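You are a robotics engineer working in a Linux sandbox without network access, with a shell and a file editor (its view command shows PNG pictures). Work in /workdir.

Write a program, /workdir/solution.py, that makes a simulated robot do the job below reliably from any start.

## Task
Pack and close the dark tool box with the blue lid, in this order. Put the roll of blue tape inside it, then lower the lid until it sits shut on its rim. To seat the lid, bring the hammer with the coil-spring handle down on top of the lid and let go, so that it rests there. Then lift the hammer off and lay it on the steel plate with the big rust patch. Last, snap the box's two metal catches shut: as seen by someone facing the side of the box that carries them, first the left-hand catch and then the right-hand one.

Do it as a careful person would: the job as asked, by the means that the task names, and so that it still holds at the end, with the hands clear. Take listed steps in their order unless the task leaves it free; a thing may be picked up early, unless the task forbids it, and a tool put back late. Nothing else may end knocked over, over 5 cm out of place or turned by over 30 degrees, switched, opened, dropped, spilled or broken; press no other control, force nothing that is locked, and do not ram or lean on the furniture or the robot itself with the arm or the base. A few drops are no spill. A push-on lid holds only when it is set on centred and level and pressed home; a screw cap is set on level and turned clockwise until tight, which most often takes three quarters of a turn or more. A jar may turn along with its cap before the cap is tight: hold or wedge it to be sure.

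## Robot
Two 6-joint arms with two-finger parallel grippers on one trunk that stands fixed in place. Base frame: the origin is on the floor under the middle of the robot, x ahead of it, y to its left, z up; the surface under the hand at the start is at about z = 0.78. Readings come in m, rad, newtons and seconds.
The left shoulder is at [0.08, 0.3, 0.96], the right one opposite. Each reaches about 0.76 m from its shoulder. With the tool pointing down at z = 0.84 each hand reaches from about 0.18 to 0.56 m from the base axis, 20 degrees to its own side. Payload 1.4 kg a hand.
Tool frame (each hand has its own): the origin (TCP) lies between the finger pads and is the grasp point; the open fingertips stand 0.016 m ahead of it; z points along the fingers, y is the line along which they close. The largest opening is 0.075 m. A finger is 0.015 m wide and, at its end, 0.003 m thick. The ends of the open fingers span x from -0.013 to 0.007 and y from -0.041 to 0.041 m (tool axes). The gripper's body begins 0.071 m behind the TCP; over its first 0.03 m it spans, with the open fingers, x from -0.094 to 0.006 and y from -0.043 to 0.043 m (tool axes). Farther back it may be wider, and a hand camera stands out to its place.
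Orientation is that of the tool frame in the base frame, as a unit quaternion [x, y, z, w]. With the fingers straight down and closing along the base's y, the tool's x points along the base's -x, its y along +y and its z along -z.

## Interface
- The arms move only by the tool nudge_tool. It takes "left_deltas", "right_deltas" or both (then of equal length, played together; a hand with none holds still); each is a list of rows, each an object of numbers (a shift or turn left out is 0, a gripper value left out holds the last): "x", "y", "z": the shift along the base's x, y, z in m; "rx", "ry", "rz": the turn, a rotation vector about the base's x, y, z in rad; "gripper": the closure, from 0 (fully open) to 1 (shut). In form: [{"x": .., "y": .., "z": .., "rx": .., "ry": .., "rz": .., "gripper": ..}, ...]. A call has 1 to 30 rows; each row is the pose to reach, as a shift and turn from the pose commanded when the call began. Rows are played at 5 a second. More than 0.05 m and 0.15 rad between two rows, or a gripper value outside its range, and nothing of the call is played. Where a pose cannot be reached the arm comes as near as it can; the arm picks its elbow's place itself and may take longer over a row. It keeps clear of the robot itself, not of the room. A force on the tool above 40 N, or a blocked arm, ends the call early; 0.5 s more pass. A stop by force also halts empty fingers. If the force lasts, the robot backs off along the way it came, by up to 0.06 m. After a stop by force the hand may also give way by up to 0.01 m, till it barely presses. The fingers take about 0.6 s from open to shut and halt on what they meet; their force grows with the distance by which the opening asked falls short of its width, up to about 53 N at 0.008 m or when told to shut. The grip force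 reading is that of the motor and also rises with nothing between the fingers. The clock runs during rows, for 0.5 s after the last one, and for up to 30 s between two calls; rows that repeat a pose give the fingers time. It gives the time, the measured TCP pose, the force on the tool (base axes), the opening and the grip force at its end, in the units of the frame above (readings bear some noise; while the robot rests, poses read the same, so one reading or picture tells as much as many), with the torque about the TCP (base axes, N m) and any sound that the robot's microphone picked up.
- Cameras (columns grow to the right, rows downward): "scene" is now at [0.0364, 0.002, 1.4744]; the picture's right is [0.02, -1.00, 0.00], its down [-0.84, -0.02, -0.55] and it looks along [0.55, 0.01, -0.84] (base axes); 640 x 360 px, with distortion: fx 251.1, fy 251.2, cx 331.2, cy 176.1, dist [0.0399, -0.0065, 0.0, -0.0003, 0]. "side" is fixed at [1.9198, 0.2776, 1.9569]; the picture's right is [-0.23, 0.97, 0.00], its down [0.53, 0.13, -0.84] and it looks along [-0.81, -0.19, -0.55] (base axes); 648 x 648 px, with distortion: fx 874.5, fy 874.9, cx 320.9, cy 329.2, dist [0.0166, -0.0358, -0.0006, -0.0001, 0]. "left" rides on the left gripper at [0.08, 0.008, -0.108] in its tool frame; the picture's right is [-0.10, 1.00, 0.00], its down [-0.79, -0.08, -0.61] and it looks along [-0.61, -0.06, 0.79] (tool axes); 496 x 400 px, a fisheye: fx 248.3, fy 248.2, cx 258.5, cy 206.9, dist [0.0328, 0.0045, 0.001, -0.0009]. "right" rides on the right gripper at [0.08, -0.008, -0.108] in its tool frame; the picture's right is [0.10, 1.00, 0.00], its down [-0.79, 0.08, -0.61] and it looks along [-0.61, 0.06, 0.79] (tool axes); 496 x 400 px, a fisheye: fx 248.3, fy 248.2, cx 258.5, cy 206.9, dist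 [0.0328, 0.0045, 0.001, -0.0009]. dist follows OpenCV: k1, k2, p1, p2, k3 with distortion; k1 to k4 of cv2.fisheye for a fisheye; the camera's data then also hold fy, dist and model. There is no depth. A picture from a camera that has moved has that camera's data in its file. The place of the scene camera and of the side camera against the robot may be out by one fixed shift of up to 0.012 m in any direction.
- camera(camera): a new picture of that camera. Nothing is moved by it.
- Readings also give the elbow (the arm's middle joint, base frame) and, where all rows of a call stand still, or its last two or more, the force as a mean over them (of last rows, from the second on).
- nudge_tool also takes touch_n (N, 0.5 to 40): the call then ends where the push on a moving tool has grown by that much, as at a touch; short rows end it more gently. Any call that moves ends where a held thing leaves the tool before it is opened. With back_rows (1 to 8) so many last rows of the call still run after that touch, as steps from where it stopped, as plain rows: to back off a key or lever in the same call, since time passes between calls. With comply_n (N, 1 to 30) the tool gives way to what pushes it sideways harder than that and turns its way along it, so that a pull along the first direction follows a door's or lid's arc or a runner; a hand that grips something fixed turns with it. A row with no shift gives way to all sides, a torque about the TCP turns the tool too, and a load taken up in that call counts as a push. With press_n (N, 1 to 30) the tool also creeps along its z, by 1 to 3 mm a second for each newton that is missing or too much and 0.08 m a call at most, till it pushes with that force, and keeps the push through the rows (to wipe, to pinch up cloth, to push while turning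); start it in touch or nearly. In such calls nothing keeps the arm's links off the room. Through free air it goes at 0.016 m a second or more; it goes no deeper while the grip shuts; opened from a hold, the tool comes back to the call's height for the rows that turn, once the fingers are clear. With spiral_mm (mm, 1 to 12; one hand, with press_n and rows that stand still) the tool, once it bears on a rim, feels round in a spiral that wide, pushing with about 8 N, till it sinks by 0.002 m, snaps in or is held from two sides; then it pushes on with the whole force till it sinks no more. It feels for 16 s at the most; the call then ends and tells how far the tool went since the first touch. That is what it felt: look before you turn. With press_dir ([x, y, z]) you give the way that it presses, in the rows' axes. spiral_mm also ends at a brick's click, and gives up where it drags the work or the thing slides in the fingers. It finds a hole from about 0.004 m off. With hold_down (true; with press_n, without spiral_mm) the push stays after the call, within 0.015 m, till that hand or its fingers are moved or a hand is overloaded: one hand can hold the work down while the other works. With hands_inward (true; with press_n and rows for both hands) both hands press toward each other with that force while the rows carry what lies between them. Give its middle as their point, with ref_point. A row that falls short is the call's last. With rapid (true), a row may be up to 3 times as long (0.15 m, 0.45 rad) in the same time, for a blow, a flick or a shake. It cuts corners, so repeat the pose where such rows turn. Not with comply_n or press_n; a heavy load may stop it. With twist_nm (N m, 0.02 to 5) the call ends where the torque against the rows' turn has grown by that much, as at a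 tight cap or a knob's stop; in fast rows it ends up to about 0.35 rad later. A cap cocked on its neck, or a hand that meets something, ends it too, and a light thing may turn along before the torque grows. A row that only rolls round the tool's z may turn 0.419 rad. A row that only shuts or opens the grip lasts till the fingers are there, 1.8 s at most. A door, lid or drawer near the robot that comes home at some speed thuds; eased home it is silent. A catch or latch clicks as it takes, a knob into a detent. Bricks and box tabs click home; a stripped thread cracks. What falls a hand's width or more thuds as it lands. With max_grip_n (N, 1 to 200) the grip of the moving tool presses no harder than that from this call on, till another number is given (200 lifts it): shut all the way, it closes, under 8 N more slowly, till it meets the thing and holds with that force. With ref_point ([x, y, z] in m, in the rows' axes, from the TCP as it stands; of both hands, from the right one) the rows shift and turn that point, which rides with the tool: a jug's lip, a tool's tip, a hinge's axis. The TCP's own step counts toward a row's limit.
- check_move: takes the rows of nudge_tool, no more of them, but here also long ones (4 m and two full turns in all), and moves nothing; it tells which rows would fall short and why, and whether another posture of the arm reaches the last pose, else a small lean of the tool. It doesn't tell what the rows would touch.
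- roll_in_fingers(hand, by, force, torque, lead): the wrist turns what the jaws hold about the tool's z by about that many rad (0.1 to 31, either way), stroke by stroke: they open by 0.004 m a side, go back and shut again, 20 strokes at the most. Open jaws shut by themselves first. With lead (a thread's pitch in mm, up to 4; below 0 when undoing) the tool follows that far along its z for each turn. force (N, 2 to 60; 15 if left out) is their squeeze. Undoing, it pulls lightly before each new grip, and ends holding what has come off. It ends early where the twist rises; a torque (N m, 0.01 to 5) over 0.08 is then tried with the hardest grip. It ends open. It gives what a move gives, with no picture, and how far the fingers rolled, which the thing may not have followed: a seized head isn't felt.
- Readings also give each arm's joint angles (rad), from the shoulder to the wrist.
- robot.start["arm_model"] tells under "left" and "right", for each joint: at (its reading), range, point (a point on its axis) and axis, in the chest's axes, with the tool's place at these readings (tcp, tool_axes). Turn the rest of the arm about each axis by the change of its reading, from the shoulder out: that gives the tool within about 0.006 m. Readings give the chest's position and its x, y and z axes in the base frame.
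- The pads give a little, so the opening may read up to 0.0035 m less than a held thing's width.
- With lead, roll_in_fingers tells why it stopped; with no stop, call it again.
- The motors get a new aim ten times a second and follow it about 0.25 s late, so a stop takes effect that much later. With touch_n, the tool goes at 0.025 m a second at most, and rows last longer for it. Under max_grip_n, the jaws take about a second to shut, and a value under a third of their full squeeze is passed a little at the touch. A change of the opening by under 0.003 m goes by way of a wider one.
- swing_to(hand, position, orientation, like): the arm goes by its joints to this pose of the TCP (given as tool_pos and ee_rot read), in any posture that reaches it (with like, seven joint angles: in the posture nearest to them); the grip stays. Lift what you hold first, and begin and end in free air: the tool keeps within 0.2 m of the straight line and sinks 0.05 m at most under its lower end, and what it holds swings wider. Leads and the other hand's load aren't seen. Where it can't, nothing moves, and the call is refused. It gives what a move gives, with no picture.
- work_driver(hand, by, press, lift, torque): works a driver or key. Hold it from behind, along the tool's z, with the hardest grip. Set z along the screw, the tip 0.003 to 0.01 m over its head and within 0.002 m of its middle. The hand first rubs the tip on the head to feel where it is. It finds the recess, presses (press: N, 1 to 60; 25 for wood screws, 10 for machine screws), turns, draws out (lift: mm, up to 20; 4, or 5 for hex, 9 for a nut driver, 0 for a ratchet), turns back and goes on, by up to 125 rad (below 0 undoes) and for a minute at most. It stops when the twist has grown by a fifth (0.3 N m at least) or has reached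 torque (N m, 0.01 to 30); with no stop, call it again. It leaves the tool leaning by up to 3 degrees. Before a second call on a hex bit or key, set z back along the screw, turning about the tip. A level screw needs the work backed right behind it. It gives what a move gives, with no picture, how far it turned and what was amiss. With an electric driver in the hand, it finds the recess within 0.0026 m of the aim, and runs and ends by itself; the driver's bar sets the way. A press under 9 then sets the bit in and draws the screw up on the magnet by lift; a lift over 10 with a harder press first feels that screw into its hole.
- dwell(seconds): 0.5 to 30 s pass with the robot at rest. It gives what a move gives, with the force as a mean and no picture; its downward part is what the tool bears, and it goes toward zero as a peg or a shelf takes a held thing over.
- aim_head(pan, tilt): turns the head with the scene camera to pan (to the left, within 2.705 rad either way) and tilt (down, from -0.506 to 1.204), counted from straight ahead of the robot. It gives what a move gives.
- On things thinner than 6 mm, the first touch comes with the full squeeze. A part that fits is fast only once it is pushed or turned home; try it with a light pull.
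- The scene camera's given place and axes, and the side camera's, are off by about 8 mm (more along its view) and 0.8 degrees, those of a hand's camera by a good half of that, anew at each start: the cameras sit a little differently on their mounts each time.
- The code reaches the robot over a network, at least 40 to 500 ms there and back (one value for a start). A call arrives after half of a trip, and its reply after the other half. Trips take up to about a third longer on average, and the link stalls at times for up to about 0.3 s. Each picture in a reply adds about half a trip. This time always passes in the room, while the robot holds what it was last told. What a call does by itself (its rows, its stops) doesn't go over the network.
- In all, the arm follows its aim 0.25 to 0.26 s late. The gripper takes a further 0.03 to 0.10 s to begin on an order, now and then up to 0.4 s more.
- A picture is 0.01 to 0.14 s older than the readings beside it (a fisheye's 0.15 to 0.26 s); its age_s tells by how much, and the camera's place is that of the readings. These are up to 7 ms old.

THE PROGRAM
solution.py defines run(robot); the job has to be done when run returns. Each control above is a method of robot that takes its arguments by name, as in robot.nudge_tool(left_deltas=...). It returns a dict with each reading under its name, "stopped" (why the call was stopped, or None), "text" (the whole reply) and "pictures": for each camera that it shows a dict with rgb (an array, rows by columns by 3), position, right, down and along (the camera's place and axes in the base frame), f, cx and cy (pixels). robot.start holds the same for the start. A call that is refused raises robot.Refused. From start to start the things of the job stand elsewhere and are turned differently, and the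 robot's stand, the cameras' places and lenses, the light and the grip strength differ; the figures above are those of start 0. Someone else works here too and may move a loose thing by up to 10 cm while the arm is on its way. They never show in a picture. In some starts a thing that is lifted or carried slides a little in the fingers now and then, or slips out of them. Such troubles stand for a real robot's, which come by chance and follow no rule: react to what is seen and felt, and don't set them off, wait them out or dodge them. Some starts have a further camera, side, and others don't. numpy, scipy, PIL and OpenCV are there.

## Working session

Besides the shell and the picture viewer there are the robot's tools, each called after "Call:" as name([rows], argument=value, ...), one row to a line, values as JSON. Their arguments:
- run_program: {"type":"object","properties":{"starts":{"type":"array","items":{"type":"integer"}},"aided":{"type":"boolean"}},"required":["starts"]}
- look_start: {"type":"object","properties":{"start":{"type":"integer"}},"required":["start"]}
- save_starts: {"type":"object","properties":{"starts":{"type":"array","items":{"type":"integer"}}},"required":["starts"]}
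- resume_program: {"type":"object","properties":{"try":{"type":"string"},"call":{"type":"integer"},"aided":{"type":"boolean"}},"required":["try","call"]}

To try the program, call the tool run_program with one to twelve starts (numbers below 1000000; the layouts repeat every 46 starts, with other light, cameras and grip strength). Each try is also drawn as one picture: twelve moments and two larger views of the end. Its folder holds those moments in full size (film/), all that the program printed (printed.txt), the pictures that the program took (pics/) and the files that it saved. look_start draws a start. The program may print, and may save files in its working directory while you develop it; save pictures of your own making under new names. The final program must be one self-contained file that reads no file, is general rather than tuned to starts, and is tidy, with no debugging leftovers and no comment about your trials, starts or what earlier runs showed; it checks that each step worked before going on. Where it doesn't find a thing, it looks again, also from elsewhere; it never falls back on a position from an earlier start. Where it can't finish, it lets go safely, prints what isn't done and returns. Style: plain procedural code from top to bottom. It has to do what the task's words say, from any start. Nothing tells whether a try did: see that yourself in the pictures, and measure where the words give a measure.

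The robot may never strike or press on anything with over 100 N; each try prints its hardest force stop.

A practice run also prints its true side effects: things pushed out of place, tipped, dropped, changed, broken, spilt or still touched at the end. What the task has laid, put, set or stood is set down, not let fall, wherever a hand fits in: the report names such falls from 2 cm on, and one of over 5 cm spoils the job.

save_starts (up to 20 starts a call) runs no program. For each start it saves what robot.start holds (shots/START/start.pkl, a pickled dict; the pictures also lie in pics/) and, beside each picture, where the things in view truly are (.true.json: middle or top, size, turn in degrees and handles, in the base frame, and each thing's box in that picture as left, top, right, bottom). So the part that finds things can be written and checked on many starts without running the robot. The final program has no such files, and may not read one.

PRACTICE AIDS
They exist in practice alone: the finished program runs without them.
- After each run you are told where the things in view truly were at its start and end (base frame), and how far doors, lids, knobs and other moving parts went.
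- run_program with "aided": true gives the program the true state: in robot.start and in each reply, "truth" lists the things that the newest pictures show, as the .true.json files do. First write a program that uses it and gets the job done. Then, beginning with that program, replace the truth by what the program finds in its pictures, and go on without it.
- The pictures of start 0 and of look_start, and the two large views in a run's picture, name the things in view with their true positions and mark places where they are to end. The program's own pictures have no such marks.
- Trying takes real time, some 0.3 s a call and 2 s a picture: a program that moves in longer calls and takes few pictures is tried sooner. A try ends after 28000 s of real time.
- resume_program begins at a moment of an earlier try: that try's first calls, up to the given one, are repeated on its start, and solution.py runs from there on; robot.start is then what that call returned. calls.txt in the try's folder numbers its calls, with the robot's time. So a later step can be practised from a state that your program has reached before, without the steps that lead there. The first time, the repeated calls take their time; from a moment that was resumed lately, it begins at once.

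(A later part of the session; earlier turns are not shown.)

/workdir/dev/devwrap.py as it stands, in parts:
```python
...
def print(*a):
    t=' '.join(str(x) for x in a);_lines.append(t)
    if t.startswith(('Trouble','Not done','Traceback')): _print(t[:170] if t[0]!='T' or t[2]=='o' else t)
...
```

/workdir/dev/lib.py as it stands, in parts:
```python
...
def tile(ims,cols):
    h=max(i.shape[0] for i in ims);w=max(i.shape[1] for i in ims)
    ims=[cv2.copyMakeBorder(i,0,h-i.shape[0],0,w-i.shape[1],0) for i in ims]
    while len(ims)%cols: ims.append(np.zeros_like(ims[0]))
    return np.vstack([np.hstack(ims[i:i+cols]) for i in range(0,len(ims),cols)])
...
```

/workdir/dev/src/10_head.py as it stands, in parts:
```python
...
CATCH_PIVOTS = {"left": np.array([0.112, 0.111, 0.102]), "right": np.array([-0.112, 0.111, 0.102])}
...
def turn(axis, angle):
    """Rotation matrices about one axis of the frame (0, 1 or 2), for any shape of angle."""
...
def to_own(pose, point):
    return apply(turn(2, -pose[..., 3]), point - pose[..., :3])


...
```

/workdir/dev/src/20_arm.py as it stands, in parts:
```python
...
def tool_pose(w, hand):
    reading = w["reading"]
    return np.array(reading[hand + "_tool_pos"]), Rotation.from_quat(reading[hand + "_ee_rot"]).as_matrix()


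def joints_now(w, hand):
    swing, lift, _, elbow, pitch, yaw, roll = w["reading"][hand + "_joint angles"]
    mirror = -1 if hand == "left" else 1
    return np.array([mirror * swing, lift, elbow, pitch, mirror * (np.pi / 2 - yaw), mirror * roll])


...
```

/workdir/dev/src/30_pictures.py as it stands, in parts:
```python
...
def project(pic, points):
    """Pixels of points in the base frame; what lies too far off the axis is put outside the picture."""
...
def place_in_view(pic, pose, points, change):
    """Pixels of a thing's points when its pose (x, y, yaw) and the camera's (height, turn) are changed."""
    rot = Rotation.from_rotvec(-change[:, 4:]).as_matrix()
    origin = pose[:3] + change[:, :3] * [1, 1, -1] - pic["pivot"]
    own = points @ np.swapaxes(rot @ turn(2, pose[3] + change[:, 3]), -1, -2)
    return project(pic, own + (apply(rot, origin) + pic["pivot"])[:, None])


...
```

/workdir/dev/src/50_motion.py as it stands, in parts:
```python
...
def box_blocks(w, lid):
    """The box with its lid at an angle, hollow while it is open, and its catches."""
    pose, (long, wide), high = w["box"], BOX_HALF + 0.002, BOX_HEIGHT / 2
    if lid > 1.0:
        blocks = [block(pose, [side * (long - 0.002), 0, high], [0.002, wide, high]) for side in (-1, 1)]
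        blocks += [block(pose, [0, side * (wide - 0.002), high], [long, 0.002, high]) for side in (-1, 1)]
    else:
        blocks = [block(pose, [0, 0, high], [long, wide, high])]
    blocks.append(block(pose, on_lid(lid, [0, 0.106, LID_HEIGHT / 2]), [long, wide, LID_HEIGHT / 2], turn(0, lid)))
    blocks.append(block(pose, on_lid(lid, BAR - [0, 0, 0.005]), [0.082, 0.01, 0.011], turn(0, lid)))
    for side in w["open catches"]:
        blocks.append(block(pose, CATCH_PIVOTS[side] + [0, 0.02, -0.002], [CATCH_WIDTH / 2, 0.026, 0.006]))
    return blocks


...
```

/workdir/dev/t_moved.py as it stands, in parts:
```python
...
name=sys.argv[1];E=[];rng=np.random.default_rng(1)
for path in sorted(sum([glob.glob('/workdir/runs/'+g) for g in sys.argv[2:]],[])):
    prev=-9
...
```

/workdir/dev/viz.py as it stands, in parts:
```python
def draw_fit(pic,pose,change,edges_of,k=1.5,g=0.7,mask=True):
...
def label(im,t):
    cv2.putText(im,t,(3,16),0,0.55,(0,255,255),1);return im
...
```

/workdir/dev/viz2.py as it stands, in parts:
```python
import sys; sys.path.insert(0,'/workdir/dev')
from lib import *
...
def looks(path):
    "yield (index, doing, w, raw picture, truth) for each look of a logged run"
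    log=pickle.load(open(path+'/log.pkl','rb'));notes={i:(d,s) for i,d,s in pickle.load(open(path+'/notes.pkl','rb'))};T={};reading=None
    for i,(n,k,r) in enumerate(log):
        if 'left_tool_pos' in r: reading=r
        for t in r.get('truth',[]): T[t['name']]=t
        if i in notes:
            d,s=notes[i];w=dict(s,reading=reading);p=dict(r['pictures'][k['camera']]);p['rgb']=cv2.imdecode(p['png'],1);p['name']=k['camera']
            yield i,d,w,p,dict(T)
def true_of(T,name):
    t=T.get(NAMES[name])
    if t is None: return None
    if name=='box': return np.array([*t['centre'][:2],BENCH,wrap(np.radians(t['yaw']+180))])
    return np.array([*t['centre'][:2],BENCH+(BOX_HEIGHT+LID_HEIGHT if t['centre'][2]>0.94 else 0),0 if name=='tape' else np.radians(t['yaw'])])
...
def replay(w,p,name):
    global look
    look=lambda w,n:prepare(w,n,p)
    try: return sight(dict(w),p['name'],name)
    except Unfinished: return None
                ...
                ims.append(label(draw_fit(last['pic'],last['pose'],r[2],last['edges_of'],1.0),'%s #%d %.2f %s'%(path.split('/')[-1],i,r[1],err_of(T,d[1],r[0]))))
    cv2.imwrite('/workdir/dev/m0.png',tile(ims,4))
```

Call:
run_program(starts=[46,48,49,65,75,82,86,89], aided=true)

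```text
start 46: the program ran to its end; ended at 284 s after 136 calls; force stops 0; side effects: none; picture: runs/012_start46/film.png
truly, at the start (base frame, m): masking tape middle [0.413, 0.156, 0.792], turned 90.0 degrees; tool box middle [0.569, -0.06, 0.841], turned -176.0 degrees; tool box lid middle [0.581, -0.234, 0.998], turned to 105.0 degrees (shut 0.0, open 105.0); chipping hammer middle [0.652, 0.27, 0.794], turned -7.0 degrees; rusty base plate middle [0.611, -0.36, 0.784], turned -172.0 degrees; left tool box catch middle [0.672, 0.077, 0.879], turned to 90.0 degrees (shut 0.0, open 90.0); right tool box catch middle [0.449, 0.062, 0.879], turned to 90.0 degrees (shut 0.0, open 90.0); small bolt middle [0.474, 0.55, 0.784], turned 90.0 degrees; fine grinding disc middle [0.598, 0.47, 0.789], turned 120.0 degrees; small bolt middle [0.514, 0.55, 0.784], turned 90.0 degrees; tube offcut middle [0.61, -0.57, 0.792], turned 110.0 degrees; tube offcut middle [0.695, -0.55, 0.792], turned -170.0 degrees; tube offcut middle [0.65, -0.635, 0.792], turned 150.0 degrees; fibre sanding disc middle [0.618, 0.631, 0.782], turned 120.0 degrees; vice jaw middle [0.298, -0.81, 0.85], slid to -0.0 (shut 0.0, open 0.08); fibre sanding disc middle [0.609, 0.641, 0.784], turned 160.0 degrees
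truly, at the end (base frame, m): masking tape middle [0.547, -0.086, 0.796], turned 49.0 degrees; tool box middle [0.569, -0.061, 0.841], turned -176.0 degrees; tool box lid middle [0.569, -0.059, 0.947], turned to -0.0 degrees (shut 0.0, open 105.0); chipping hammer middle [0.654, -0.356, 0.802], turned -161.0 degrees; rusty base plate middle [0.611, -0.36, 0.784], turned -172.0 degrees; left tool box catch middle [0.673, 0.06, 0.901], turned to 0.0 degrees (shut 0.0, open 90.0); right tool box catch middle [0.45, 0.045, 0.901], turned to 0.0 degrees (shut 0.0, open 90.0); small bolt middle [0.474, 0.55, 0.784], turned 90.0 degrees; vice jaw middle [0.298, -0.81, 0.85], slid to -0.0 (shut 0.0, open 0.08); vice screw bar middle [0.223, -0.81, 0.826], turned to -0.0 degrees (shut 0.0, open 200.0); small bolt middle [0.514, 0.55, 0.784], turned 90.0 degrees; fine grinding disc middle [0.598, 0.47, 0.789], turned 120.0 degrees
truly, parts that move: tool box lid turns from 0 (shut) to 105 (open) degrees: 105 at the start, -0 to 105 on the way, -0 at the end; left tool box catch turns from 0 (shut) to 90 (open) degrees: 90 at the start, -0 to 90 on the way, 0 at the end; right tool box catch turns from 0 (shut) to 90 (open) degrees: 90 at the start, -0 to 90 on the way, 0 at the end; vice jaw slides from 0 (shut) to 80 (open) mm: -0 at the start, -0 to -0 on the way, -0 at the end; vice screw bar turns from 0 (shut) to 200 (open) degrees: -0 at the start, -0 to -0 on the way, -0 at the end; socket switch turns from -10 (shut) to 10 (open) degrees: 10 at the start, 10 to 10 on the way, 10 at the end

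start 48: the program ran to its end; ended at 367 s after 172 calls; force stops 0; side effects: none; picture: runs/012_start48/film.png
truly, at the start (base frame, m): masking tape middle [0.344, 0.015, 0.792], turned -102.0 degrees; tool box middle [0.643, -0.091, 0.841], turned 168.0 degrees; tool box lid middle [0.605, -0.261, 0.998], turned to 105.0 degrees (shut 0.0, open 105.0); chipping hammer middle [0.457, 0.253, 0.794], turned -19.0 degrees; rusty base plate middle [0.513, -0.391, 0.784], turned -152.0 degrees; left tool box catch middle [0.78, 0.011, 0.879], turned to 90.0 degrees (shut 0.0, open 90.0); right tool box catch middle [0.562, 0.06, 0.879], turned to 90.0 degrees (shut 0.0, open 90.0); fine grinding disc middle [0.498, 0.47, 0.789], turned 120.0 degrees; small bolt middle [0.414, 0.55, 0.784], turned 90.0 degrees; small bolt middle [0.374, 0.55, 0.784], turned 90.0 degrees; tube offcut middle [0.51, -0.57, 0.792], turned 110.0 degrees; wire brush middle [0.65, 0.5, 0.8], turned 90.0 degrees; fibre sanding disc middle [0.518, 0.631, 0.782], turned 120.0 degrees; fibre sanding disc middle [0.509, 0.641, 0.784], turned 160.0 degrees; tube offcut middle [0.595, -0.55, 0.792], turned -170.0 degrees; flat file middle [0.73, 0.508, 0.789], turned 90.0 degrees
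truly, at the end (base frame, m): masking tape middle [0.657, -0.091, 0.796], turned -154.0 degrees; tool box middle [0.645, -0.09, 0.841], turned 168.0 degrees; tool box lid middle [0.645, -0.088, 0.947], turned to -0.0 degrees (shut 0.0, open 105.0); chipping hammer middle [0.55, -0.384, 0.801], turned -156.0 degrees; rusty base plate middle [0.513, -0.391, 0.784], turned -152.0 degrees; left tool box catch middle [0.778, -0.003, 0.901], turned to 0.0 degrees (shut 0.0, open 90.0); right tool box catch middle [0.559, 0.045, 0.901], turned to 0.0 degrees (shut 0.0, open 90.0); small bolt middle [0.374, 0.55, 0.784], turned 90.0 degrees; small bolt middle [0.414, 0.55, 0.784], turned 90.0 degrees; vice jaw middle [0.198, -0.81, 0.85], slid to -0.0 (shut 0.0, open 0.08); vice screw bar middle [0.123, -0.81, 0.826], turned to -0.0 degrees (shut 0.0, open 200.0); fine grinding disc middle [0.498, 0.47, 0.789], turned 120.0 degrees; tube offcut middle [0.51, -0.57, 0.792], turned 110.0 degrees; fibre sanding disc middle [0.509, 0.641, 0.784], turned 160.0 degrees; fibre sanding disc middle [0.518, 0.631, 0.782], turned 120.0 degrees; tube offcut middle [0.55, -0.635, 0.792], turned 150.0 degrees
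truly, parts that move: tool box lid turns from 0 (shut) to 105 (open) degrees: 105 at the start, -0 to 105 on the way, -0 at the end; left tool box catch turns from 0 (shut) to 90 (open) degrees: 90 at the start, -0 to 90 on the way, 0 at the end; right tool box catch turns from 0 (shut) to 90 (open) degrees: 90 at the start, -0 to 90 on the way, 0 at the end; vice jaw slides from 0 (shut) to 80 (open) mm: -0 at the start, -0 to -0 on the way, -0 at the end; vice screw bar turns from 0 (shut) to 200 (open) degrees: -0 at the start, -0 to -0 on the way, -0 at the end; spindle lock button slides from 0 (shut) to 4 (open) mm: -0 at the start, -0 to -0 on the way, -0 at the end; socket switch turns from -10 (shut) to 10 (open) degrees: 10 at the start, 10 to 10 on the way, 10 at the end; grinder switch slides from 0 (shut) to 10 (open) mm: -0 at the start, -0 to -0 on the way, -0 at the end
Trouble, trying to snap the left catch: the left catch hasn't taken

start 49: the program ran to its end; ended at 56 s after 24 calls; force stops 0; side effects: masking tape is still touched; picture: runs/012_start49/film.png
truly, at the start (base frame, m): masking tape middle [0.551, 0.137, 0.792], turned 167.0 degrees; tool box middle [0.592, -0.072, 0.841], turned -175.0 degrees; tool box lid middle [0.609, -0.246, 0.998], turned to 105.0 degrees (shut 0.0, open 105.0); chipping hammer middle [0.61, 0.335, 0.794], turned 173.0 degrees; rusty base plate middle [0.648, -0.329, 0.784], turned -67.0 degrees; left tool box catch middle [0.691, 0.068, 0.879], turned to 90.0 degrees (shut 0.0, open 90.0); right tool box catch middle [0.468, 0.046, 0.879], turned to 90.0 degrees (shut 0.0, open 90.0); vice screw bar middle [0.373, -0.76, 0.826], turned to -0.0 degrees (shut 0.0, open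 200.0); vice jaw middle [0.448, -0.76, 0.85], slid to -0.0 (shut 0.0, open 0.08); small bolt middle [0.624, 0.6, 0.784], turned 90.0 degrees; tube offcut middle [0.76, -0.52, 0.792], turned 110.0 degrees; small bolt middle [0.664, 0.6, 0.784], turned 90.0 degrees; fine grinding disc middle [0.748, 0.52, 0.789], turned 120.0 degrees
truly, at the end (base frame, m): masking tape middle [0.583, -0.073, 0.969], turned 171.0 degrees; tool box middle [0.592, -0.072, 0.841], turned -175.0 degrees; tool box lid middle [0.609, -0.246, 0.998], turned to 105.0 degrees (shut 0.0, open 105.0); chipping hammer middle [0.61, 0.335, 0.794], turned 173.0 degrees; rusty base plate middle [0.648, -0.329, 0.784], turned -67.0 degrees; left tool box catch middle [0.691, 0.068, 0.879], turned to 90.0 degrees (shut 0.0, open 90.0); right tool box catch middle [0.468, 0.046, 0.879], turned to 90.0 degrees (shut 0.0, open 90.0); socket switch middle [0.524, 0.745, 0.834], turned to 10.0 degrees (shut -10.0, open 10.0)
truly, parts that move: tool box lid turns from 0 (shut) to 105 (open) degrees: 105 at the start, 105 to 105 on the way, 105 at the end; left tool box catch turns from 0 (shut) to 90 (open) degrees: 90 at the start, 90 to 90 on the way, 90 at the end; right tool box catch turns from 0 (shut) to 90 (open) degrees: 90 at the start, 90 to 90 on the way, 90 at the end; vice screw bar turns from 0 (shut) to 200 (open) degrees: -0 at the start, -0 to -0 on the way, -0 at the end; vice jaw slides from 0 (shut) to 80 (open) mm: -0 at the start, -0 to -0 on the way, -0 at the end; socket switch turns from -10 (shut) to 10 (open) degrees: 10 at the start, 10 to 10 on the way, 10 at the end
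Traceback (most recent call last):
  File "solution.py", line 1459, in run
    try: _run(rec)
         ~~~~^^^^^
  File "solution.py", line 1367, in run
    if attempt(w, aim, step):
       ~~~~~~~^^^^^^^^^^^^^^
  File "solution.py", line 1350, in attempt
    step(w)
    ~~~~^^^
  File "solution.py", line 1252, in pack_tape
    place = move(w, "tape", "box", plan_tape(w))
  File "solution.py", line 1226, in move
    set_down(w, within(sight(w, hand, support), place), final_hold)
                       ~~~~~^^^^^^^^^^^^^^^^^^
  File "solution.py", line 1428, in g
    try: r=f(w,*a)
           ~^^^^^^
  File "solution.py", line 1148, in sight
    pose, score, _ = fit_edges(pic, guess, edges_of, shift, twist)
                     ~~~~~~~~~^^^^^^^^^^^^^^^^^^^^^^^^^^^^^^^^^^^^
  File "solution.py", line 1416, in g
    r=f(*a,**k);_scores.append(round(float(r[1]),2));return r
  File "solution.py", line 394, in fit_edges
    keep = sample(pic["free"], here) > 0.9
           ~~~~~~^^^^^^^^^^^^^^^^^^^
  File "solution.py", line 267, in sample
    grid = pixels.reshape(-1, pixels.shape[-2], 2).astype(np.float32)
           ~~~~~~~~~~~~~~^^^^^^^^^^^^^^^^^^^^^^^^^
ValueError: cannot reshape array of size 0 into shape (0,2)

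start 65: the program ran to its end; ended at 354 s after 162 calls; force stops 0; side effects: none; picture: runs/012_start65/film.png
truly, at the start (base frame, m): masking tape middle [0.311, 0.18, 0.792], turned -155.0 degrees; tool box middle [0.683, -0.066, 0.841], turned -166.0 degrees; tool box lid middle [0.725, -0.235, 0.998], turned to 105.0 degrees (shut 0.0, open 105.0); chipping hammer middle [0.652, 0.247, 0.794], turned -83.0 degrees; rusty base plate middle [0.501, -0.391, 0.784], turned 17.0 degrees; left tool box catch middle [0.76, 0.087, 0.879], turned to 90.0 degrees (shut 0.0, open 90.0); right tool box catch middle [0.543, 0.033, 0.879], turned to 90.0 degrees (shut 0.0, open 90.0); fine grinding disc middle [0.548, 0.52, 0.789], turned 120.0 degrees; small bolt middle [0.424, 0.6, 0.784], turned 90.0 degrees; small bolt middle [0.464, 0.6, 0.784], turned 90.0 degrees; tube offcut middle [0.645, -0.5, 0.792], turned -170.0 degrees; wire brush middle [0.7, 0.55, 0.8], turned 90.0 degrees; fibre sanding disc middle [0.568, 0.681, 0.782], turned 120.0 degrees; fibre sanding disc middle [0.559, 0.691, 0.784], turned 160.0 degrees
truly, at the end (base frame, m): masking tape middle [0.681, -0.068, 0.796], turned 150.0 degrees; tool box middle [0.684, -0.067, 0.841], turned -166.0 degrees; tool box lid middle [0.683, -0.066, 0.947], turned to -0.0 degrees (shut 0.0, open 105.0); chipping hammer middle [0.527, -0.392, 0.801], turned -171.0 degrees; rusty base plate middle [0.502, -0.391, 0.784], turned 17.0 degrees; left tool box catch middle [0.765, 0.07, 0.901], turned to 0.0 degrees (shut 0.0, open 90.0); right tool box catch middle [0.547, 0.016, 0.901], turned to 0.0 degrees (shut 0.0, open 90.0); vice jaw middle [0.248, -0.76, 0.85], slid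 to -0.0 (shut 0.0, open 0.08); socket switch middle [0.324, 0.745, 0.834], turned to 10.0 degrees (shut -10.0, open 10.0); vice screw bar middle [0.173, -0.76, 0.826], turned to -0.0 degrees (shut 0.0, open 200.0); small bolt middle [0.424, 0.6, 0.784], turned 90.0 degrees; small bolt middle [0.464, 0.6, 0.784], turned 90.0 degrees; fine grinding disc middle [0.548, 0.52, 0.789], turned 120.0 degrees; tube offcut middle [0.56, -0.52, 0.792], turned 110.0 degrees; fibre sanding disc middle [0.559, 0.691, 0.784], turned 160.0 degrees; tube offcut middle [0.6, -0.585, 0.792], turned 150.0 degrees
truly, parts that move: tool box lid turns from 0 (shut) to 105 (open) degrees: 105 at the start, -0 to 105 on the way, -0 at the end; left tool box catch turns from 0 (shut) to 90 (open) degrees: 90 at the start, -0 to 90 on the way, 0 at the end; right tool box catch turns from 0 (shut) to 90 (open) degrees: 90 at the start, -0 to 90 on the way, 0 at the end; vice jaw slides from 0 (shut) to 80 (open) mm: -0 at the start, -0 to -0 on the way, -0 at the end; vice screw bar turns from 0 (shut) to 200 (open) degrees: -0 at the start, -0 to -0 on the way, -0 at the end; socket switch turns from -10 (shut) to 10 (open) degrees: 10 at the start, 10 to 10 on the way, 10 at the end; spindle lock button slides from 0 (shut) to 4 (open) mm: -0 at the start, -0 to -0 on the way, -0 at the end

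start 75: the program ran to its end; ended at 461 s after 199 calls; force stops 0; side effects: tool box was pushed out of place; picture: runs/012_start75/film.png
truly, at the start (base frame, m): masking tape middle [0.308, 0.072, 0.792], turned -47.0 degrees; tool box middle [0.654, 0.052, 0.841], turned 160.0 degrees; tool box lid middle [0.593, -0.112, 0.998], turned to 105.0 degrees (shut 0.0, open 105.0); chipping hammer middle [0.455, 0.354, 0.794], turned -20.0 degrees; rusty base plate middle [0.453, -0.232, 0.784], turned -103.0 degrees; left tool box catch middle [0.804, 0.134, 0.879], turned to 90.0 degrees (shut 0.0, open 90.0); right tool box catch middle [0.594, 0.212, 0.879], turned to 90.0 degrees (shut 0.0, open 90.0); tube offcut middle [0.51, -0.47, 0.792], turned 110.0 degrees; tube offcut middle [0.595, -0.45, 0.792], turned -170.0 degrees; tube offcut middle [0.55, -0.535, 0.792], turned 150.0 degrees; fine grinding disc middle [0.498, 0.57, 0.789], turned 120.0 degrees; small bolt middle [0.374, 0.65, 0.784], turned 90.0 degrees; small bolt middle [0.414, 0.65, 0.784], turned 90.0 degrees; offcut tin middle [0.55, -0.67, 0.835], turned 90.0 degrees; coarse grinding disc middle [0.807, 0.333, 0.797], turned -171.0 degrees; wire brush middle [0.65, 0.6, 0.8], turned 90.0 degrees
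truly, at the end (base frame, m): masking tape middle [0.647, -0.055, 0.796], turned -34.0 degrees; tool box middle [0.652, -0.056, 0.841], turned 151.0 degrees; tool box lid middle [0.653, -0.054, 0.947], turned to -0.0 degrees (shut 0.0, open 105.0); chipping hammer middle [0.468, -0.236, 0.8], turned -127.0 degrees; rusty base plate middle [0.453, -0.232, 0.784], turned -103.0 degrees; left tool box catch middle [0.813, 0.003, 0.88], turned to 85.9 degrees (shut 0.0, open 90.0); right tool box catch middle [0.617, 0.112, 0.882], turned to 81.1 degrees (shut 0.0, open 90.0); vice jaw middle [0.198, -0.71, 0.85], slid to -0.0 (shut 0.0, open 0.08); vice screw bar middle [0.123, -0.71, 0.826], turned to -0.0 degrees (shut 0.0, open 200.0); small bolt middle [0.374, 0.65, 0.784], turned 90.0 degrees; socket switch middle [0.274, 0.795, 0.834], turned to 10.0 degrees (shut -10.0, open 10.0); small bolt middle [0.414, 0.65, 0.784], turned 90.0 degrees; tube offcut middle [0.51, -0.47, 0.792], turned 110.0 degrees; fine grinding disc middle [0.498, 0.57, 0.789], turned 120.0 degrees; grinder plug middle [0.275, 0.88, 0.842], turned 90.0 degrees; tube offcut middle [0.55, -0.535, 0.792], turned 150.0 degrees
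truly, parts that move: tool box lid turns from 0 (shut) to 105 (open) degrees: 105 at the start, -0 to 105 on the way, -0 at the end; left tool box catch turns from 0 (shut) to 90 (open) degrees: 90 at the start, 85.6 to 90 on the way, 85.9 at the end; right tool box catch turns from 0 (shut) to 90 (open) degrees: 90 at the start, 65.4 to 90 on the way, 81.1 at the end; socket switch turns from -10 (shut) to 10 (open) degrees: 10 at the start, 10 to 10 on the way, 10 at the end; vice jaw slides from 0 (shut) to 80 (open) mm: -0 at the start, -0 to -0 on the way, -0 at the end; vice screw bar turns from 0 (shut) to 200 (open) degrees: -0 at the start, -0 to -0 on the way, -0 at the end; spindle lock button slides from 0 (shut) to 4 (open) mm: -0 at the start, -0 to -0 on the way, -0 at the end; grinder switch slides from 0 (shut) to 10 (open) mm: -0 at the start, -0 to -0 on the way, -0 at the end
Trouble, trying to snap the left catch: the left catch hasn't taken
Trouble, trying to snap the left catch: the left catch hasn't taken
Trouble, trying to snap the left catch: the left catch hasn't taken
Trouble, trying to snap the left catch: the left catch hasn't taken
Trouble, trying to snap the left catch: the left catch hasn't taken
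Not done: snap the left catch; snap the right catch; draw the hands clear

start 82: the program ran to its end; ended at 391 s after 171 calls; force stops 0; side effects: none; picture: runs/012_start82/film.png
truly, at the start (base frame, m): masking tape middle [0.389, 0.11, 0.792], turned -89.0 degrees; tool box middle [0.629, -0.173, 0.841], turned -170.0 degrees; tool box lid middle [0.66, -0.345, 0.998], turned to 105.0 degrees (shut 0.0, open 105.0); chipping hammer middle [0.561, 0.168, 0.794], turned 80.0 degrees; rusty base plate middle [0.465, -0.432, 0.784], turned 111.0 degrees; left tool box catch middle [0.716, -0.026, 0.879], turned to 90.0 degrees (shut 0.0, open 90.0); right tool box catch middle [0.496, -0.066, 0.879], turned to 90.0 degrees (shut 0.0, open 90.0); fine grinding disc middle [0.548, 0.42, 0.789], turned 120.0 degrees; small bolt middle [0.424, 0.5, 0.784], turned 90.0 degrees; small bolt middle [0.464, 0.5, 0.784], turned 90.0 degrees; fibre sanding disc middle [0.568, 0.581, 0.782], turned 120.0 degrees; fibre sanding disc middle [0.559, 0.591, 0.784], turned 160.0 degrees; wire brush middle [0.7, 0.45, 0.8], turned 90.0 degrees; fibre sanding disc middle [0.588, 0.634, 0.781], turned 90.0 degrees; tube offcut middle [0.56, -0.62, 0.792], turned 110.0 degrees; flat file middle [0.78, 0.458, 0.789], turned 90.0 degrees
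truly, at the end (base frame, m): masking tape middle [0.612, -0.177, 0.796], turned -104.0 degrees; tool box middle [0.636, -0.186, 0.841], turned -172.0 degrees; tool box lid middle [0.635, -0.184, 0.947], turned to -0.0 degrees (shut 0.0, open 105.0); chipping hammer middle [0.478, -0.465, 0.8], turned 148.0 degrees; rusty base plate middle [0.465, -0.432, 0.784], turned 111.0 degrees; left tool box catch middle [0.731, -0.058, 0.901], turned to 0.0 degrees (shut 0.0, open 90.0); right tool box catch middle [0.509, -0.089, 0.901], turned to 0.0 degrees (shut 0.0, open 90.0); socket switch middle [0.324, 0.645, 0.834], turned to 10.0 degrees (shut -10.0, open 10.0); grinder plug middle [0.325, 0.73, 0.842], turned 90.0 degrees; small bolt middle [0.424, 0.5, 0.784], turned 90.0 degrees; small bolt middle [0.464, 0.5, 0.784], turned 90.0 degrees; vice jaw middle [0.248, -0.86, 0.85], slid to -0.0 (shut 0.0, open 0.08); vice screw bar middle [0.173, -0.86, 0.826], turned to -0.0 degrees (shut 0.0, open 200.0); fine grinding disc middle [0.548, 0.42, 0.789], turned 120.0 degrees; fibre sanding disc middle [0.559, 0.591, 0.784], turned 160.0 degrees; fibre sanding disc middle [0.568, 0.581, 0.782], turned 120.0 degrees
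truly, parts that move: tool box lid turns from 0 (shut) to 105 (open) degrees: 105 at the start, -0 to 105 on the way, -0 at the end; left tool box catch turns from 0 (shut) to 90 (open) degrees: 90 at the start, -0 to 90 on the way, 0 at the end; right tool box catch turns from 0 (shut) to 90 (open) degrees: 90 at the start, -0 to 90 on the way, 0 at the end; socket switch turns from -10 (shut) to 10 (open) degrees: 10 at the start, 10 to 10 on the way, 10 at the end; spindle lock button slides from 0 (shut) to 4 (open) mm: -0 at the start, -0 to -0 on the way, -0 at the end; vice jaw slides from 0 (shut) to 80 (open) mm: -0 at the start, -0 to -0 on the way, -0 at the end; grinder switch slides from 0 (shut) to 10 (open) mm: -0 at the start, -0 to -0 on the way, -0 at the end; vice screw bar turns from 0 (shut) to 200 (open) degrees: -0 at the start, -0 to -0 on the way, -0 at the end
Trouble, trying to rest the hammer on the lid: the box isn't where it was
Trouble, trying to snap the left catch: the left hand was stopped: stopped in row 5 (left hand): the arm was blocked (hand on something outside); the commanded pose is no

start 86: the program ran to its end; ended at 366 s after 175 calls; force stops 0; side effects: none; picture: runs/012_start86/film.png
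truly, at the start (base frame, m): masking tape middle [0.316, -0.102, 0.792], turned -149.0 degrees; tool box middle [0.642, -0.176, 0.841], turned -166.0 degrees; tool box lid middle [0.684, -0.346, 0.998], turned to 105.0 degrees (shut 0.0, open 105.0); chipping hammer middle [0.543, 0.13, 0.794], turned 22.0 degrees; rusty base plate middle [0.37, -0.464, 0.784], turned 152.0 degrees; left tool box catch middle [0.72, -0.023, 0.879], turned to 90.0 degrees (shut 0.0, open 90.0); right tool box catch middle [0.502, -0.077, 0.879], turned to 90.0 degrees (shut 0.0, open 90.0); fine grinding disc middle [0.498, 0.47, 0.789], turned 120.0 degrees; small bolt middle [0.374, 0.55, 0.784], turned 90.0 degrees; small bolt middle [0.414, 0.55, 0.784], turned 90.0 degrees; tube offcut middle [0.51, -0.57, 0.792], turned 110.0 degrees; wire brush middle [0.65, 0.5, 0.8], turned 90.0 degrees; fibre sanding disc middle [0.518, 0.631, 0.782], turned 120.0 degrees; fibre sanding disc middle [0.509, 0.641, 0.784], turned 160.0 degrees; tube offcut middle [0.595, -0.55, 0.792], turned -170.0 degrees; flat file middle [0.73, 0.508, 0.789], turned 90.0 degrees
truly, at the end (base frame, m): masking tape middle [0.637, -0.201, 0.796], turned -162.0 degrees; tool box middle [0.645, -0.187, 0.841], turned -165.0 degrees; tool box lid middle [0.645, -0.185, 0.947], turned to -0.0 degrees (shut 0.0, open 105.0); chipping hammer middle [0.41, -0.472, 0.802], turned 172.0 degrees; rusty base plate middle [0.37, -0.464, 0.784], turned 152.0 degrees; left tool box catch middle [0.724, -0.048, 0.901], turned to 0.0 degrees (shut 0.0, open 90.0); right tool box catch middle [0.508, -0.106, 0.901], turned to 0.0 degrees (shut 0.0, open 90.0); small bolt middle [0.374, 0.55, 0.784], turned 90.0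 degrees; small bolt middle [0.414, 0.55, 0.784], turned 90.0 degrees; vice jaw middle [0.198, -0.81, 0.85], slid to -0.0 (shut 0.0, open 0.08); vice screw bar middle [0.123, -0.81, 0.826], turned to -0.0 degrees (shut 0.0, open 200.0); fine grinding disc middle [0.498, 0.47, 0.789], turned 120.0 degrees; tube offcut middle [0.51, -0.57, 0.792], turned 110.0 degrees; fibre sanding disc middle [0.509, 0.641, 0.784], turned 160.0 degrees; fibre sanding disc middle [0.518, 0.631, 0.782], turned 120.0 degrees; tube offcut middle [0.55, -0.635, 0.792], turned 150.0 degrees
truly, parts that move: tool box lid turns from 0 (shut) to 105 (open) degrees: 105 at the start, -0 to 105 on the way, -0 at the end; left tool box catch turns from 0 (shut) to 90 (open) degrees: 90 at the start, 0 to 90 on the way, 0 at the end; right tool box catch turns from 0 (shut) to 90 (open) degrees: 90 at the start, -0 to 90 on the way, 0 at the end; vice jaw slides from 0 (shut) to 80 (open) mm: -0 at the start, -0 to -0 on the way, -0 at the end; vice screw bar turns from 0 (shut) to 200 (open) degrees: -0 at the start, -0 to -0 on the way, -0 at the end; socket switch turns from -10 (shut) to 10 (open) degrees: 10 at the start, 10 to 10 on the way, 10 at the end; spindle lock button slides from 0 (shut) to 4 (open) mm: -0 at the start, -0 to -0 on the way, -0 at the end
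Trouble, trying to snap the left catch: the left catch hasn't taken

start 89: the program ran to its end; ended at 462 s after 201 calls; force stops 3, the hardest at 40 N; side effects: tool box was pushed out of place; picture: runs/012_start89/film.png
truly, at the start (base frame, m): masking tape middle [0.358, 0.05, 0.792], turned -156.0 degrees; tool box middle [0.668, -0.12, 0.841], turned 180.0 degrees; tool box lid middle [0.668, -0.295, 0.998], turned to 105.0 degrees (shut 0.0, open 105.0); chipping hammer middle [0.617, 0.154, 0.794], turned -94.0 degrees; rusty base plate middle [0.507, -0.477, 0.784], turned 68.0 degrees; left tool box catch middle [0.78, 0.01, 0.879], turned to 90.0 degrees (shut 0.0, open 90.0); right tool box catch middle [0.556, 0.01, 0.879], turned to 90.0 degrees (shut 0.0, open 90.0); fine grinding disc middle [0.548, 0.42, 0.789], turned 120.0 degrees; small bolt middle [0.424, 0.5, 0.784], turned 90.0 degrees; small bolt middle [0.464, 0.5, 0.784], turned 90.0 degrees; fibre sanding disc middle [0.568, 0.581, 0.782], turned 120.0 degrees; fibre sanding disc middle [0.559, 0.591, 0.784], turned 160.0 degrees; socket switch middle [0.324, 0.645, 0.834], turned to 10.0 degrees (shut -10.0, open 10.0); wire brush middle [0.7, 0.45, 0.8], turned 90.0 degrees; fibre sanding disc middle [0.588, 0.634, 0.781], turned 90.0 degrees; tube offcut middle [0.56, -0.62, 0.792], turned 110.0 degrees
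truly, at the end (base frame, m): masking tape middle [0.676, -0.218, 0.796], turned 175.0 degrees; tool box middle [0.708, -0.199, 0.841], turned -167.0 degrees; tool box lid middle [0.708, -0.198, 0.947], turned to -0.0 degrees (shut 0.0, open 105.0); chipping hammer middle [0.549, -0.47, 0.8], turned -141.0 degrees; rusty base plate middle [0.507, -0.477, 0.784], turned 68.0 degrees; left tool box catch middle [0.789, -0.049, 0.879], turned to 90.0 degrees (shut 0.0, open 90.0); right tool box catch middle [0.573, -0.108, 0.899], turned to 15.2 degrees (shut 0.0, open 90.0); socket switch middle [0.324, 0.645, 0.834], turned to 10.0 degrees (shut -10.0, open 10.0); grinder plug middle [0.325, 0.73, 0.842], turned 90.0 degrees; small bolt middle [0.424, 0.5, 0.784], turned 90.0 degrees; small bolt middle [0.464, 0.5, 0.784], turned 90.0 degrees; vice jaw middle [0.248, -0.86, 0.85], slid to -0.0 (shut 0.0, open 0.08); fine grinding disc middle [0.548, 0.42, 0.789], turned 120.0 degrees; vice screw bar middle [0.173, -0.86, 0.826], turned to -0.0 degrees (shut 0.0, open 200.0); fibre sanding disc middle [0.559, 0.591, 0.784], turned 160.0 degrees; fibre sanding disc middle [0.568, 0.581, 0.782], turned 120.0 degrees
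truly, parts that move: tool box lid turns from 0 (shut) to 105 (open) degrees: 105 at the start, -0 to 105 on the way, -0 at the end; left tool box catch turns from 0 (shut) to 90 (open) degrees: 90 at the start, 90 to 90 on the way, 90 at the end; right tool box catch turns from 0 (shut) to 90 (open) degrees: 90 at the start, 15.1 to 90 on the way, 15.2 at the end; socket switch turns from -10 (shut) to 10 (open) degrees: 10 at the start, 10 to 10 on the way, 10 at the end; vice jaw slides from 0 (shut) to 80 (open) mm: -0 at the start, -0 to -0 on the way, -0 at the end; vice screw bar turns from 0 (shut) to 200 (open) degrees: -0 at the start, -0 to -0 on the way, -0 at the end; spindle lock button slides from 0 (shut) to 4 (open) mm: -0 at the start, -0 to -0 on the way, -0 at the end; grinder switch slides from 0 (shut) to 10 (open) mm: -0 at the start, -0 to -0 on the way, -0 at the end
Trouble, trying to rest the hammer on the lid: the hammer isn't where it was
Trouble, trying to snap the left catch: the left catch hasn't taken
Trouble, trying to snap the left catch: the left hand was stopped: stopped in row 2 (left hand): the force on the tool passed its limit at 40 N (the readings are from aft
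Trouble, trying to snap the left catch: the left hand was stopped: stopped in row 3 (left hand): the force on the tool passed its limit at 40 N (the readings are from aft
Trouble, trying to snap the left catch: the left hand was stopped: stopped in row 3 (left hand): the force on the tool passed its limit at 40 N (the readings are from aft
Trouble, trying to snap the left catch: the left hand was stopped: stopped in row 5 (left hand): the arm was blocked; the commanded pose is now the measured one
Not done: snap the left catch; snap the right catch; draw the hands clear
```

```bash
cd /workdir; cat > dev/t_catch.py <<'E'
import sys; sys.path.insert(0,'/workdir/dev')
from viz2 import *
path='/workdir/runs/'+sys.argv[1];log=pickle.load(open(path+'/log.pkl','rb'));n=int(sys.argv[2]) if len(sys.argv)>2 else 1
L=[(i,d,w,p,T) for i,d,w,p,T in looks(path) if d and d[0]=='sight' and d[1]=='box' and p['name']=='left' and w['plate'] is not None]
for a,d,w,p,T in L[:n]:
    box=replay(w,p,'box');side=w['open catches'][0];print(sys.argv[1],side,'box',box,'true',true_of(T,'box'),'askew',np.degrees(last['r'][2][4:]))
    if box is None: continue
    for i in range(a,min(a+16,len(log))):
        nm,k,r=log[i]
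        if 'left_tool_pos' not in r: continue
        if len(k.get('left_deltas',[]))>14: break
        R=Rotation.from_quat(r['left_ee_rot']).as_matrix();tip=np.array(r['left_tool_pos'])+R@[-0.002,0,0.011];q=joints_now({'reading':r},'left')
        tb=[t for t in r.get('truth',[]) if t['name']=='tool box']
        print('  ',i,(1000*(to_own(box,tip)-CATCH_PIVOTS[side])).astype(int),'F',np.round(turn(2,-box[3])@r['left_contact_force']).astype(int),'q',q,r.get('heard',''),*[str(v)[:60] for x,v in r.items() if 'short' in str(v) and x!='text'],(r['stopped'] or '')[:50],tb[0]['centre'][:2] if tb else '')
E
for s in 89 82 86 48; do grep plan_catch runs/012_start$s/dev.txt | head -1; python3 dev/t_catch.py 012_start$s; done
```

```text
   plan_catch 1s 2.01 [ 0.    -0.012 -1.073  0.078  1.57   0.095  0.001 -0.001]
012_start89 left box [ 0.68 -0.21  0.81  0.32] true [ 0.7  -0.19  0.78  0.3 ] askew [1.74 6.05 0.4 ]
   152 [-32  63 -39] F [ 9 -6 -6] q [-0.43  1.22  1.28 -0.83 -0.33  1.6 ]   [0.698, -0.188]
   153 [-32  62 -20] F [ 5 -4 -2] q [-0.44  1.18  1.29 -0.83 -0.31  1.6 ]   [0.698, -0.188]
   154 [-8 27  2] F [-12  12   5] q [-0.46  1.32  0.94 -0.66 -0.29  1.6 ]   [0.707, -0.198]
   155 [-7 24 -1] F [-8 10  6] q [-0.46  1.35  0.9  -0.64 -0.29  1.59]   [0.708, -0.199]
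   156 [-7 23 -2] F [-8 10  7] q [-0.46  1.36  0.88 -0.64 -0.29  1.6 ]   [0.708, -0.199]
   157 [-21  20 -50] F [1 0 0] q [-0.48  1.35  0.92 -0.51 -0.28  1.58]   [0.708, -0.199]
   158 [-41  93 -34] F [ 7 -6 -5] q [-0.41  1.09  1.48 -0.86 -0.34  1.59]   [0.708, -0.199]
   159 [-38  93 -13] F [-1 -1 -1] q [-0.41  1.06  1.48 -0.88 -0.34  1.6 ]   [0.708, -0.199]
   plan_catch 1s 0.17 [ 0.     0.    -1.173  0.253  1.571 -0.     0.     0.   ]
012_start82 left box [ 0.63 -0.19  0.79  0.17] true [ 0.63 -0.17  0.78  0.17] askew [ 6.52  6.04 -0.52]
   139 [-18  63 -20] F [-9  6  3] q [-0.35  1.13  1.28 -0.55 -0.64  1.76]   [0.629, -0.173]
   140 [  1  25 -24] F [-8  5  2] q [-0.39  1.29  0.93 -0.34 -0.59  1.75]   [0.629, -0.173]
   141 [ -1  22 -25] F [ 7 -2 -4] q [-0.4   1.28  0.94 -0.32 -0.58  1.74]   [0.629, -0.173]
   142 [-1 22 -2] F [ 1  0 -4] q [-0.4   1.23  0.94 -0.27 -0.57  1.74]   [0.629, -0.173]
   143 [-1 20  2] F [-4  5 -4] q [-0.4   1.22  0.9  -0.2  -0.57  1.73]   [0.629, -0.173]
   144 [ 0 17  4] F [-12  10  -2] q [-0.41  1.23  0.86 -0.15 -0.55  1.73]   [0.631, -0.175]
   145 [ 6 11  9] F [-10  10  -4] q [-0.41  1.28  0.78 -0.14 -0.53  1.73]   [0.634, -0.18]
   146 [8 8 3] F [ 4 -3 -1] q [-0.42  1.31  0.72 -0.1  -0.52  1.72]  stopped in row 5 (left hand): the arm was blocked  [0.635, -0.183]
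   147 [-20  67  25] F [ 6 -5 -2] q [-0.34  1.    1.31 -0.43 -0.64  1.76]   [0.635, -0.183]
   plan_catch 1s 0.20 [ 0.    -0.    -1.1    0.234  1.571 -0.     0.     0.001]
012_start86 left box [ 0.65 -0.19  0.77  0.21] true [ 0.64 -0.18  0.78  0.24] askew [-3.21 -3.6   1.19]
   142 [-17  62 -19] F [-6  5  3] q [-0.35  1.2   1.23 -0.6  -0.52  1.71]   [0.641, -0.176]
   143 [-19  62 -22] F [1 0 1] q [-0.35  1.2   1.24 -0.61 -0.52  1.71]   [0.641, -0.176]
   144 [ -2  24 -27] F [-6  5  3] q [-0.39  1.36  0.89 -0.41 -0.49  1.7 ]   [0.642, -0.176]
   145 [ -3  24 -28] F [ 0  1 -3] q [-0.4   1.36  0.89 -0.38 -0.48  1.7 ]   [0.642, -0.176]
   146 [ -2  23 -10] F [ 2  0 -4] q [-0.4   1.32  0.88 -0.31 -0.48  1.69]   [0.642, -0.176]
   147 [ 0 21 -7] F [-4  4 -4] q [-0.4   1.32  0.83 -0.25 -0.46  1.69]   [0.642, -0.177]
   148 [-19  71  67] F [ 7 -5 -3] q [-0.34  1.02  1.33 -0.63 -0.55  1.7 ]   [0.642, -0.177]
   149 [-22  81  40] F [ 1 -2  0] q [-0.33  1.02  1.37 -0.59 -0.55  1.72]   [0.642, -0.177]
   150 [-23  85  17] F [-4  2  2] q [-0.32  1.04  1.38 -0.56 -0.55  1.72]   [0.642, -0.177]
   plan_catch 2s 1.73 [ 0.    -0.012 -0.673  0.095  0.907  0.007 -0.246 -0.501]
012_start48 left box [ 0.65 -0.09  0.78 -0.24] true [ 0.65 -0.09  0.78 -0.21] askew [ 5.25 -2.43  1.41]
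   144 [-45  51 -19] F [-1  0  0] q [-0.23  1.3   1.   -0.64 -0.67  0.98]   [0.645, -0.09]
   145 [-12  24 -28] F [-10   1   4] q [-0.27  1.6   0.39 -0.28 -0.64  0.98]   [0.645, -0.09]
   146 [-14  23 -29] F [-2  0 -2] q [-0.27  1.59  0.41 -0.32 -0.64  0.87]   [0.645, -0.09]
   147 [-15  24 -22] F [-3  1 -4] q [-0.27  1.55  0.47 -0.36 -0.63  0.76]   [0.645, -0.09]
   148 [-45  67  42] F [11  0 -4] q [-0.19  1.23  1.02 -0.74 -0.72  0.73]   [0.645, -0.09]
   149 [-51  76  19] F [ 4  0 -2] q [-0.18  1.23  1.07 -0.73 -0.72  0.74]   [0.645, -0.09]
```

View /workdir/runs/012_start89/film.png

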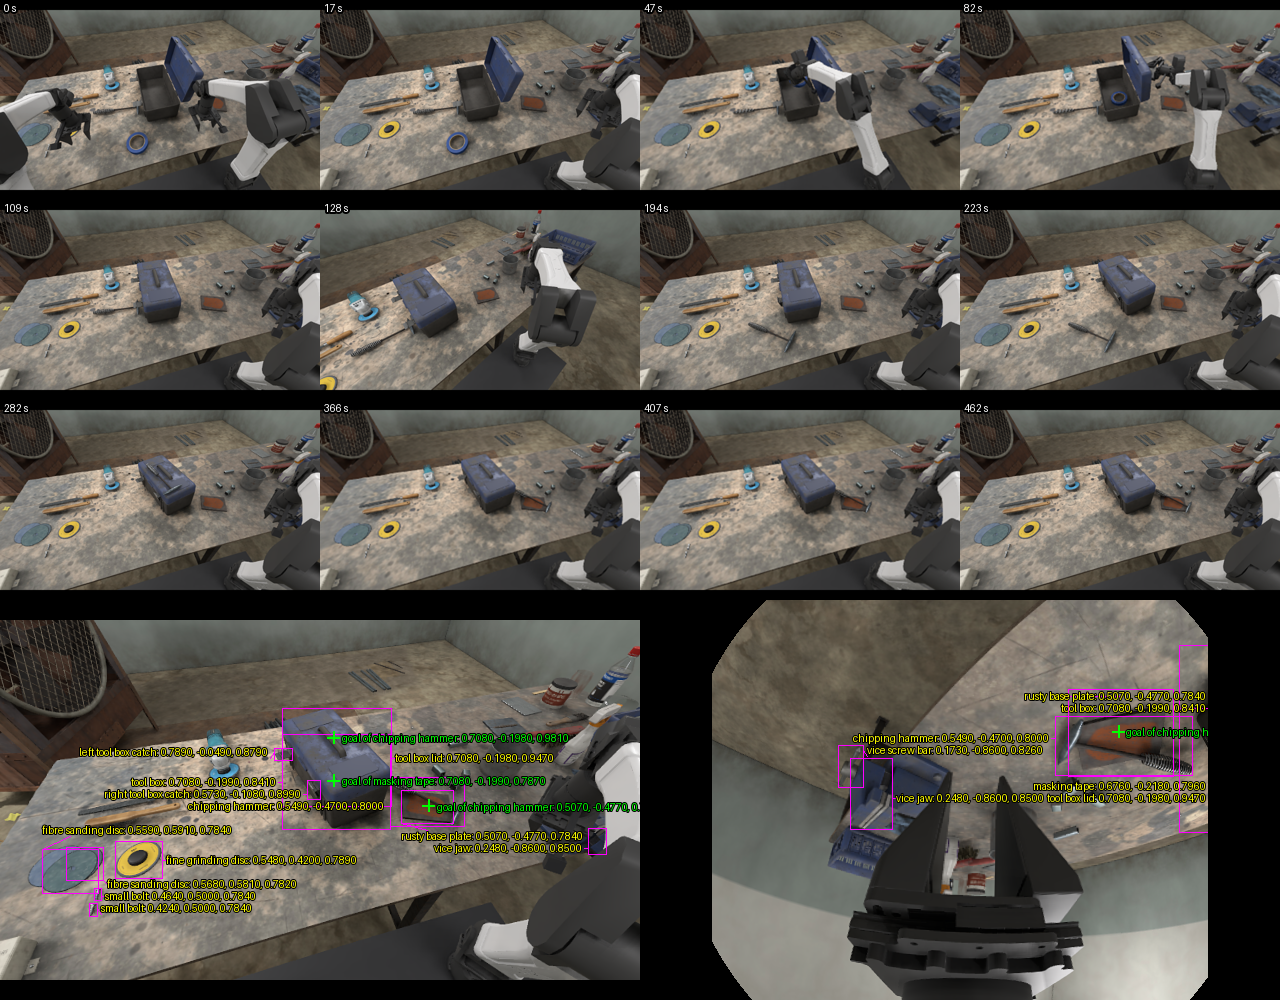

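```bash
cd /workdir; sed -n '/Done: shut the lid/,/Done: rest/p' runs/012_start89/dev.txt | cut -c1-170; cat > dev/t_cv.py <<'E'
import sys; sys.path.insert(0,'/workdir/dev')
from viz2 import *
ims=[]
for run in sys.argv[1:]:
    path='/workdir/runs/'+run
    L=[(i,d,w,p,T) for i,d,w,p,T in looks(path) if d and d[0]=='sight' and d[1]=='box' and p['name']=='left' and w['plate'] is not None]
    for a,d,w,p,T in L[:1]:
        replay(w,p,'box');r=last['r'];k=1.6
        im=draw_fit(last['pic'],last['pose'],r[2],last['edges_of'],k,g=0.5,mask=False)
        for side in ('left','right'):
            c=CATCH_PIVOTS[side]+np.array([[-.02,0,0],[.02,0,0],[.02,.046,0],[-.02,.046,0]])
            cv2.polylines(im,[((place_in_view(last['pic'],last['pose'],c,r[2][None])[0]+.5)*k).astype(np.int32)],True,(0,0,255),1)
        tcp,rot=tool_pose(w,'left');u=(project(last['pic'],(tcp+rot@[-0.003,0,0.016])[None])[0]+.5)*k;cv2.circle(im,tuple(u.astype(int)),3,(255,0,255),-1)
        ims.append(label(im[:480,80:720],'%s %.2f'%(run,r[1])))
cv2.imwrite('/workdir/dev/m0.png',tile(ims,3))
E
python3 dev/t_cv.py 012_start82 012_start86 012_start48 012_start46 012_start65 012_start75
```

```text
Done: shut the lid
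   #52 t107 find_box [0.86] err [  3 -17   0   0] lid 0.00
   #57 t128 find hammer [0.77, 0.49, 0.76, 0.48, 0.86, 0.51] err [ -7 -33   0   2] 
   plan_seating 7s 2.06 left hold [ 0.026 -0.004  0.018] [ 0.455  0.485 -0.747] place [-0.102  0.045  0.177  4.268]
   plan_relay 7s 0.55 left hold [ 0.032 -0.001  0.018] [ 0.236  0.227 -0.945] place [-0.244  0.22   0.     4.038]
   #60 t155 sight left hammer [0.86, 0.88] err [ 3  1  5 -2] 
   #62 t157 sight left hammer 0.007 [0.92] err [ 4  3  4 -3] 
   #65 t164 touch 3 calls 2 moved [ -0.  -1. -17.] z 0.8064 above 4
   #68 t167 shut left 0.0085
   #72 t174 sight left box [0.73] err [  8 -14  -4  -1] lid 0.00
   #77 t184 touch 7 calls 3 moved [  2.  -6. -19.] z 0.8015 above 7
   #81 t188 sight left box [0.83] err [  1 -13  -2  -2] lid 0.00
   #82 t188 sight left hammer [0.85] err [ 9  3  3 -3] 
   #85 t194 find_box [0.91] err [  5 -16   0   0] lid 0.00
   #86 t194 find hammer [1.0, 0.5, 1.0] err [ -5 -20  -4   0] 
   plan_seating 6s 0.36 right hold [ 0.044 -0.     0.016] [-0.591  0.001 -0.807] place [-0.023 -0.059  0.177  3.093]
   #89 t216 sight right hammer [0.85, 0.82, 0.81] FAILED 
Trouble, trying to rest the hammer on the lid: the hammer isn't where it was
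   #91 t223 find_box [0.91] err [  5 -19   0   0] lid 0.00
   #92 t223 find hammer [1.0, 0.5, 1.0] err [ -5 -20  -4   0] 
   plan_seating 7s 0.49 right hold [ 0.046 -0.     0.016] [-0.629  0.071 -0.774] place [-0.026  0.058  0.177  3.222]
   #95 t245 sight right hammer [0.94, 0.86] err [-9 24  2  4] 
   #97 t248 sight right hammer 0.007 [0.79] err [-12  17   3   4] 
   #101 t255 touch 3 calls 2 moved [ -1.  -1. -13.] z 0.8087 above 9
   #104 t258 shut right 0.0084
   #108 t266 sight right box [0.72] err [-7 -3  6  0] lid 0.00
   #113 t274 touch 7 calls 2 moved [  5.   2. -15.] z 0.9873 above 8
   #117 t277 sight right box [0.74] err [4 5 5 1] lid 0.00
   #118 t277 sight right hammer [0.86] err [-1 10  5  2] 
Done: rest the hammer on the lid
```

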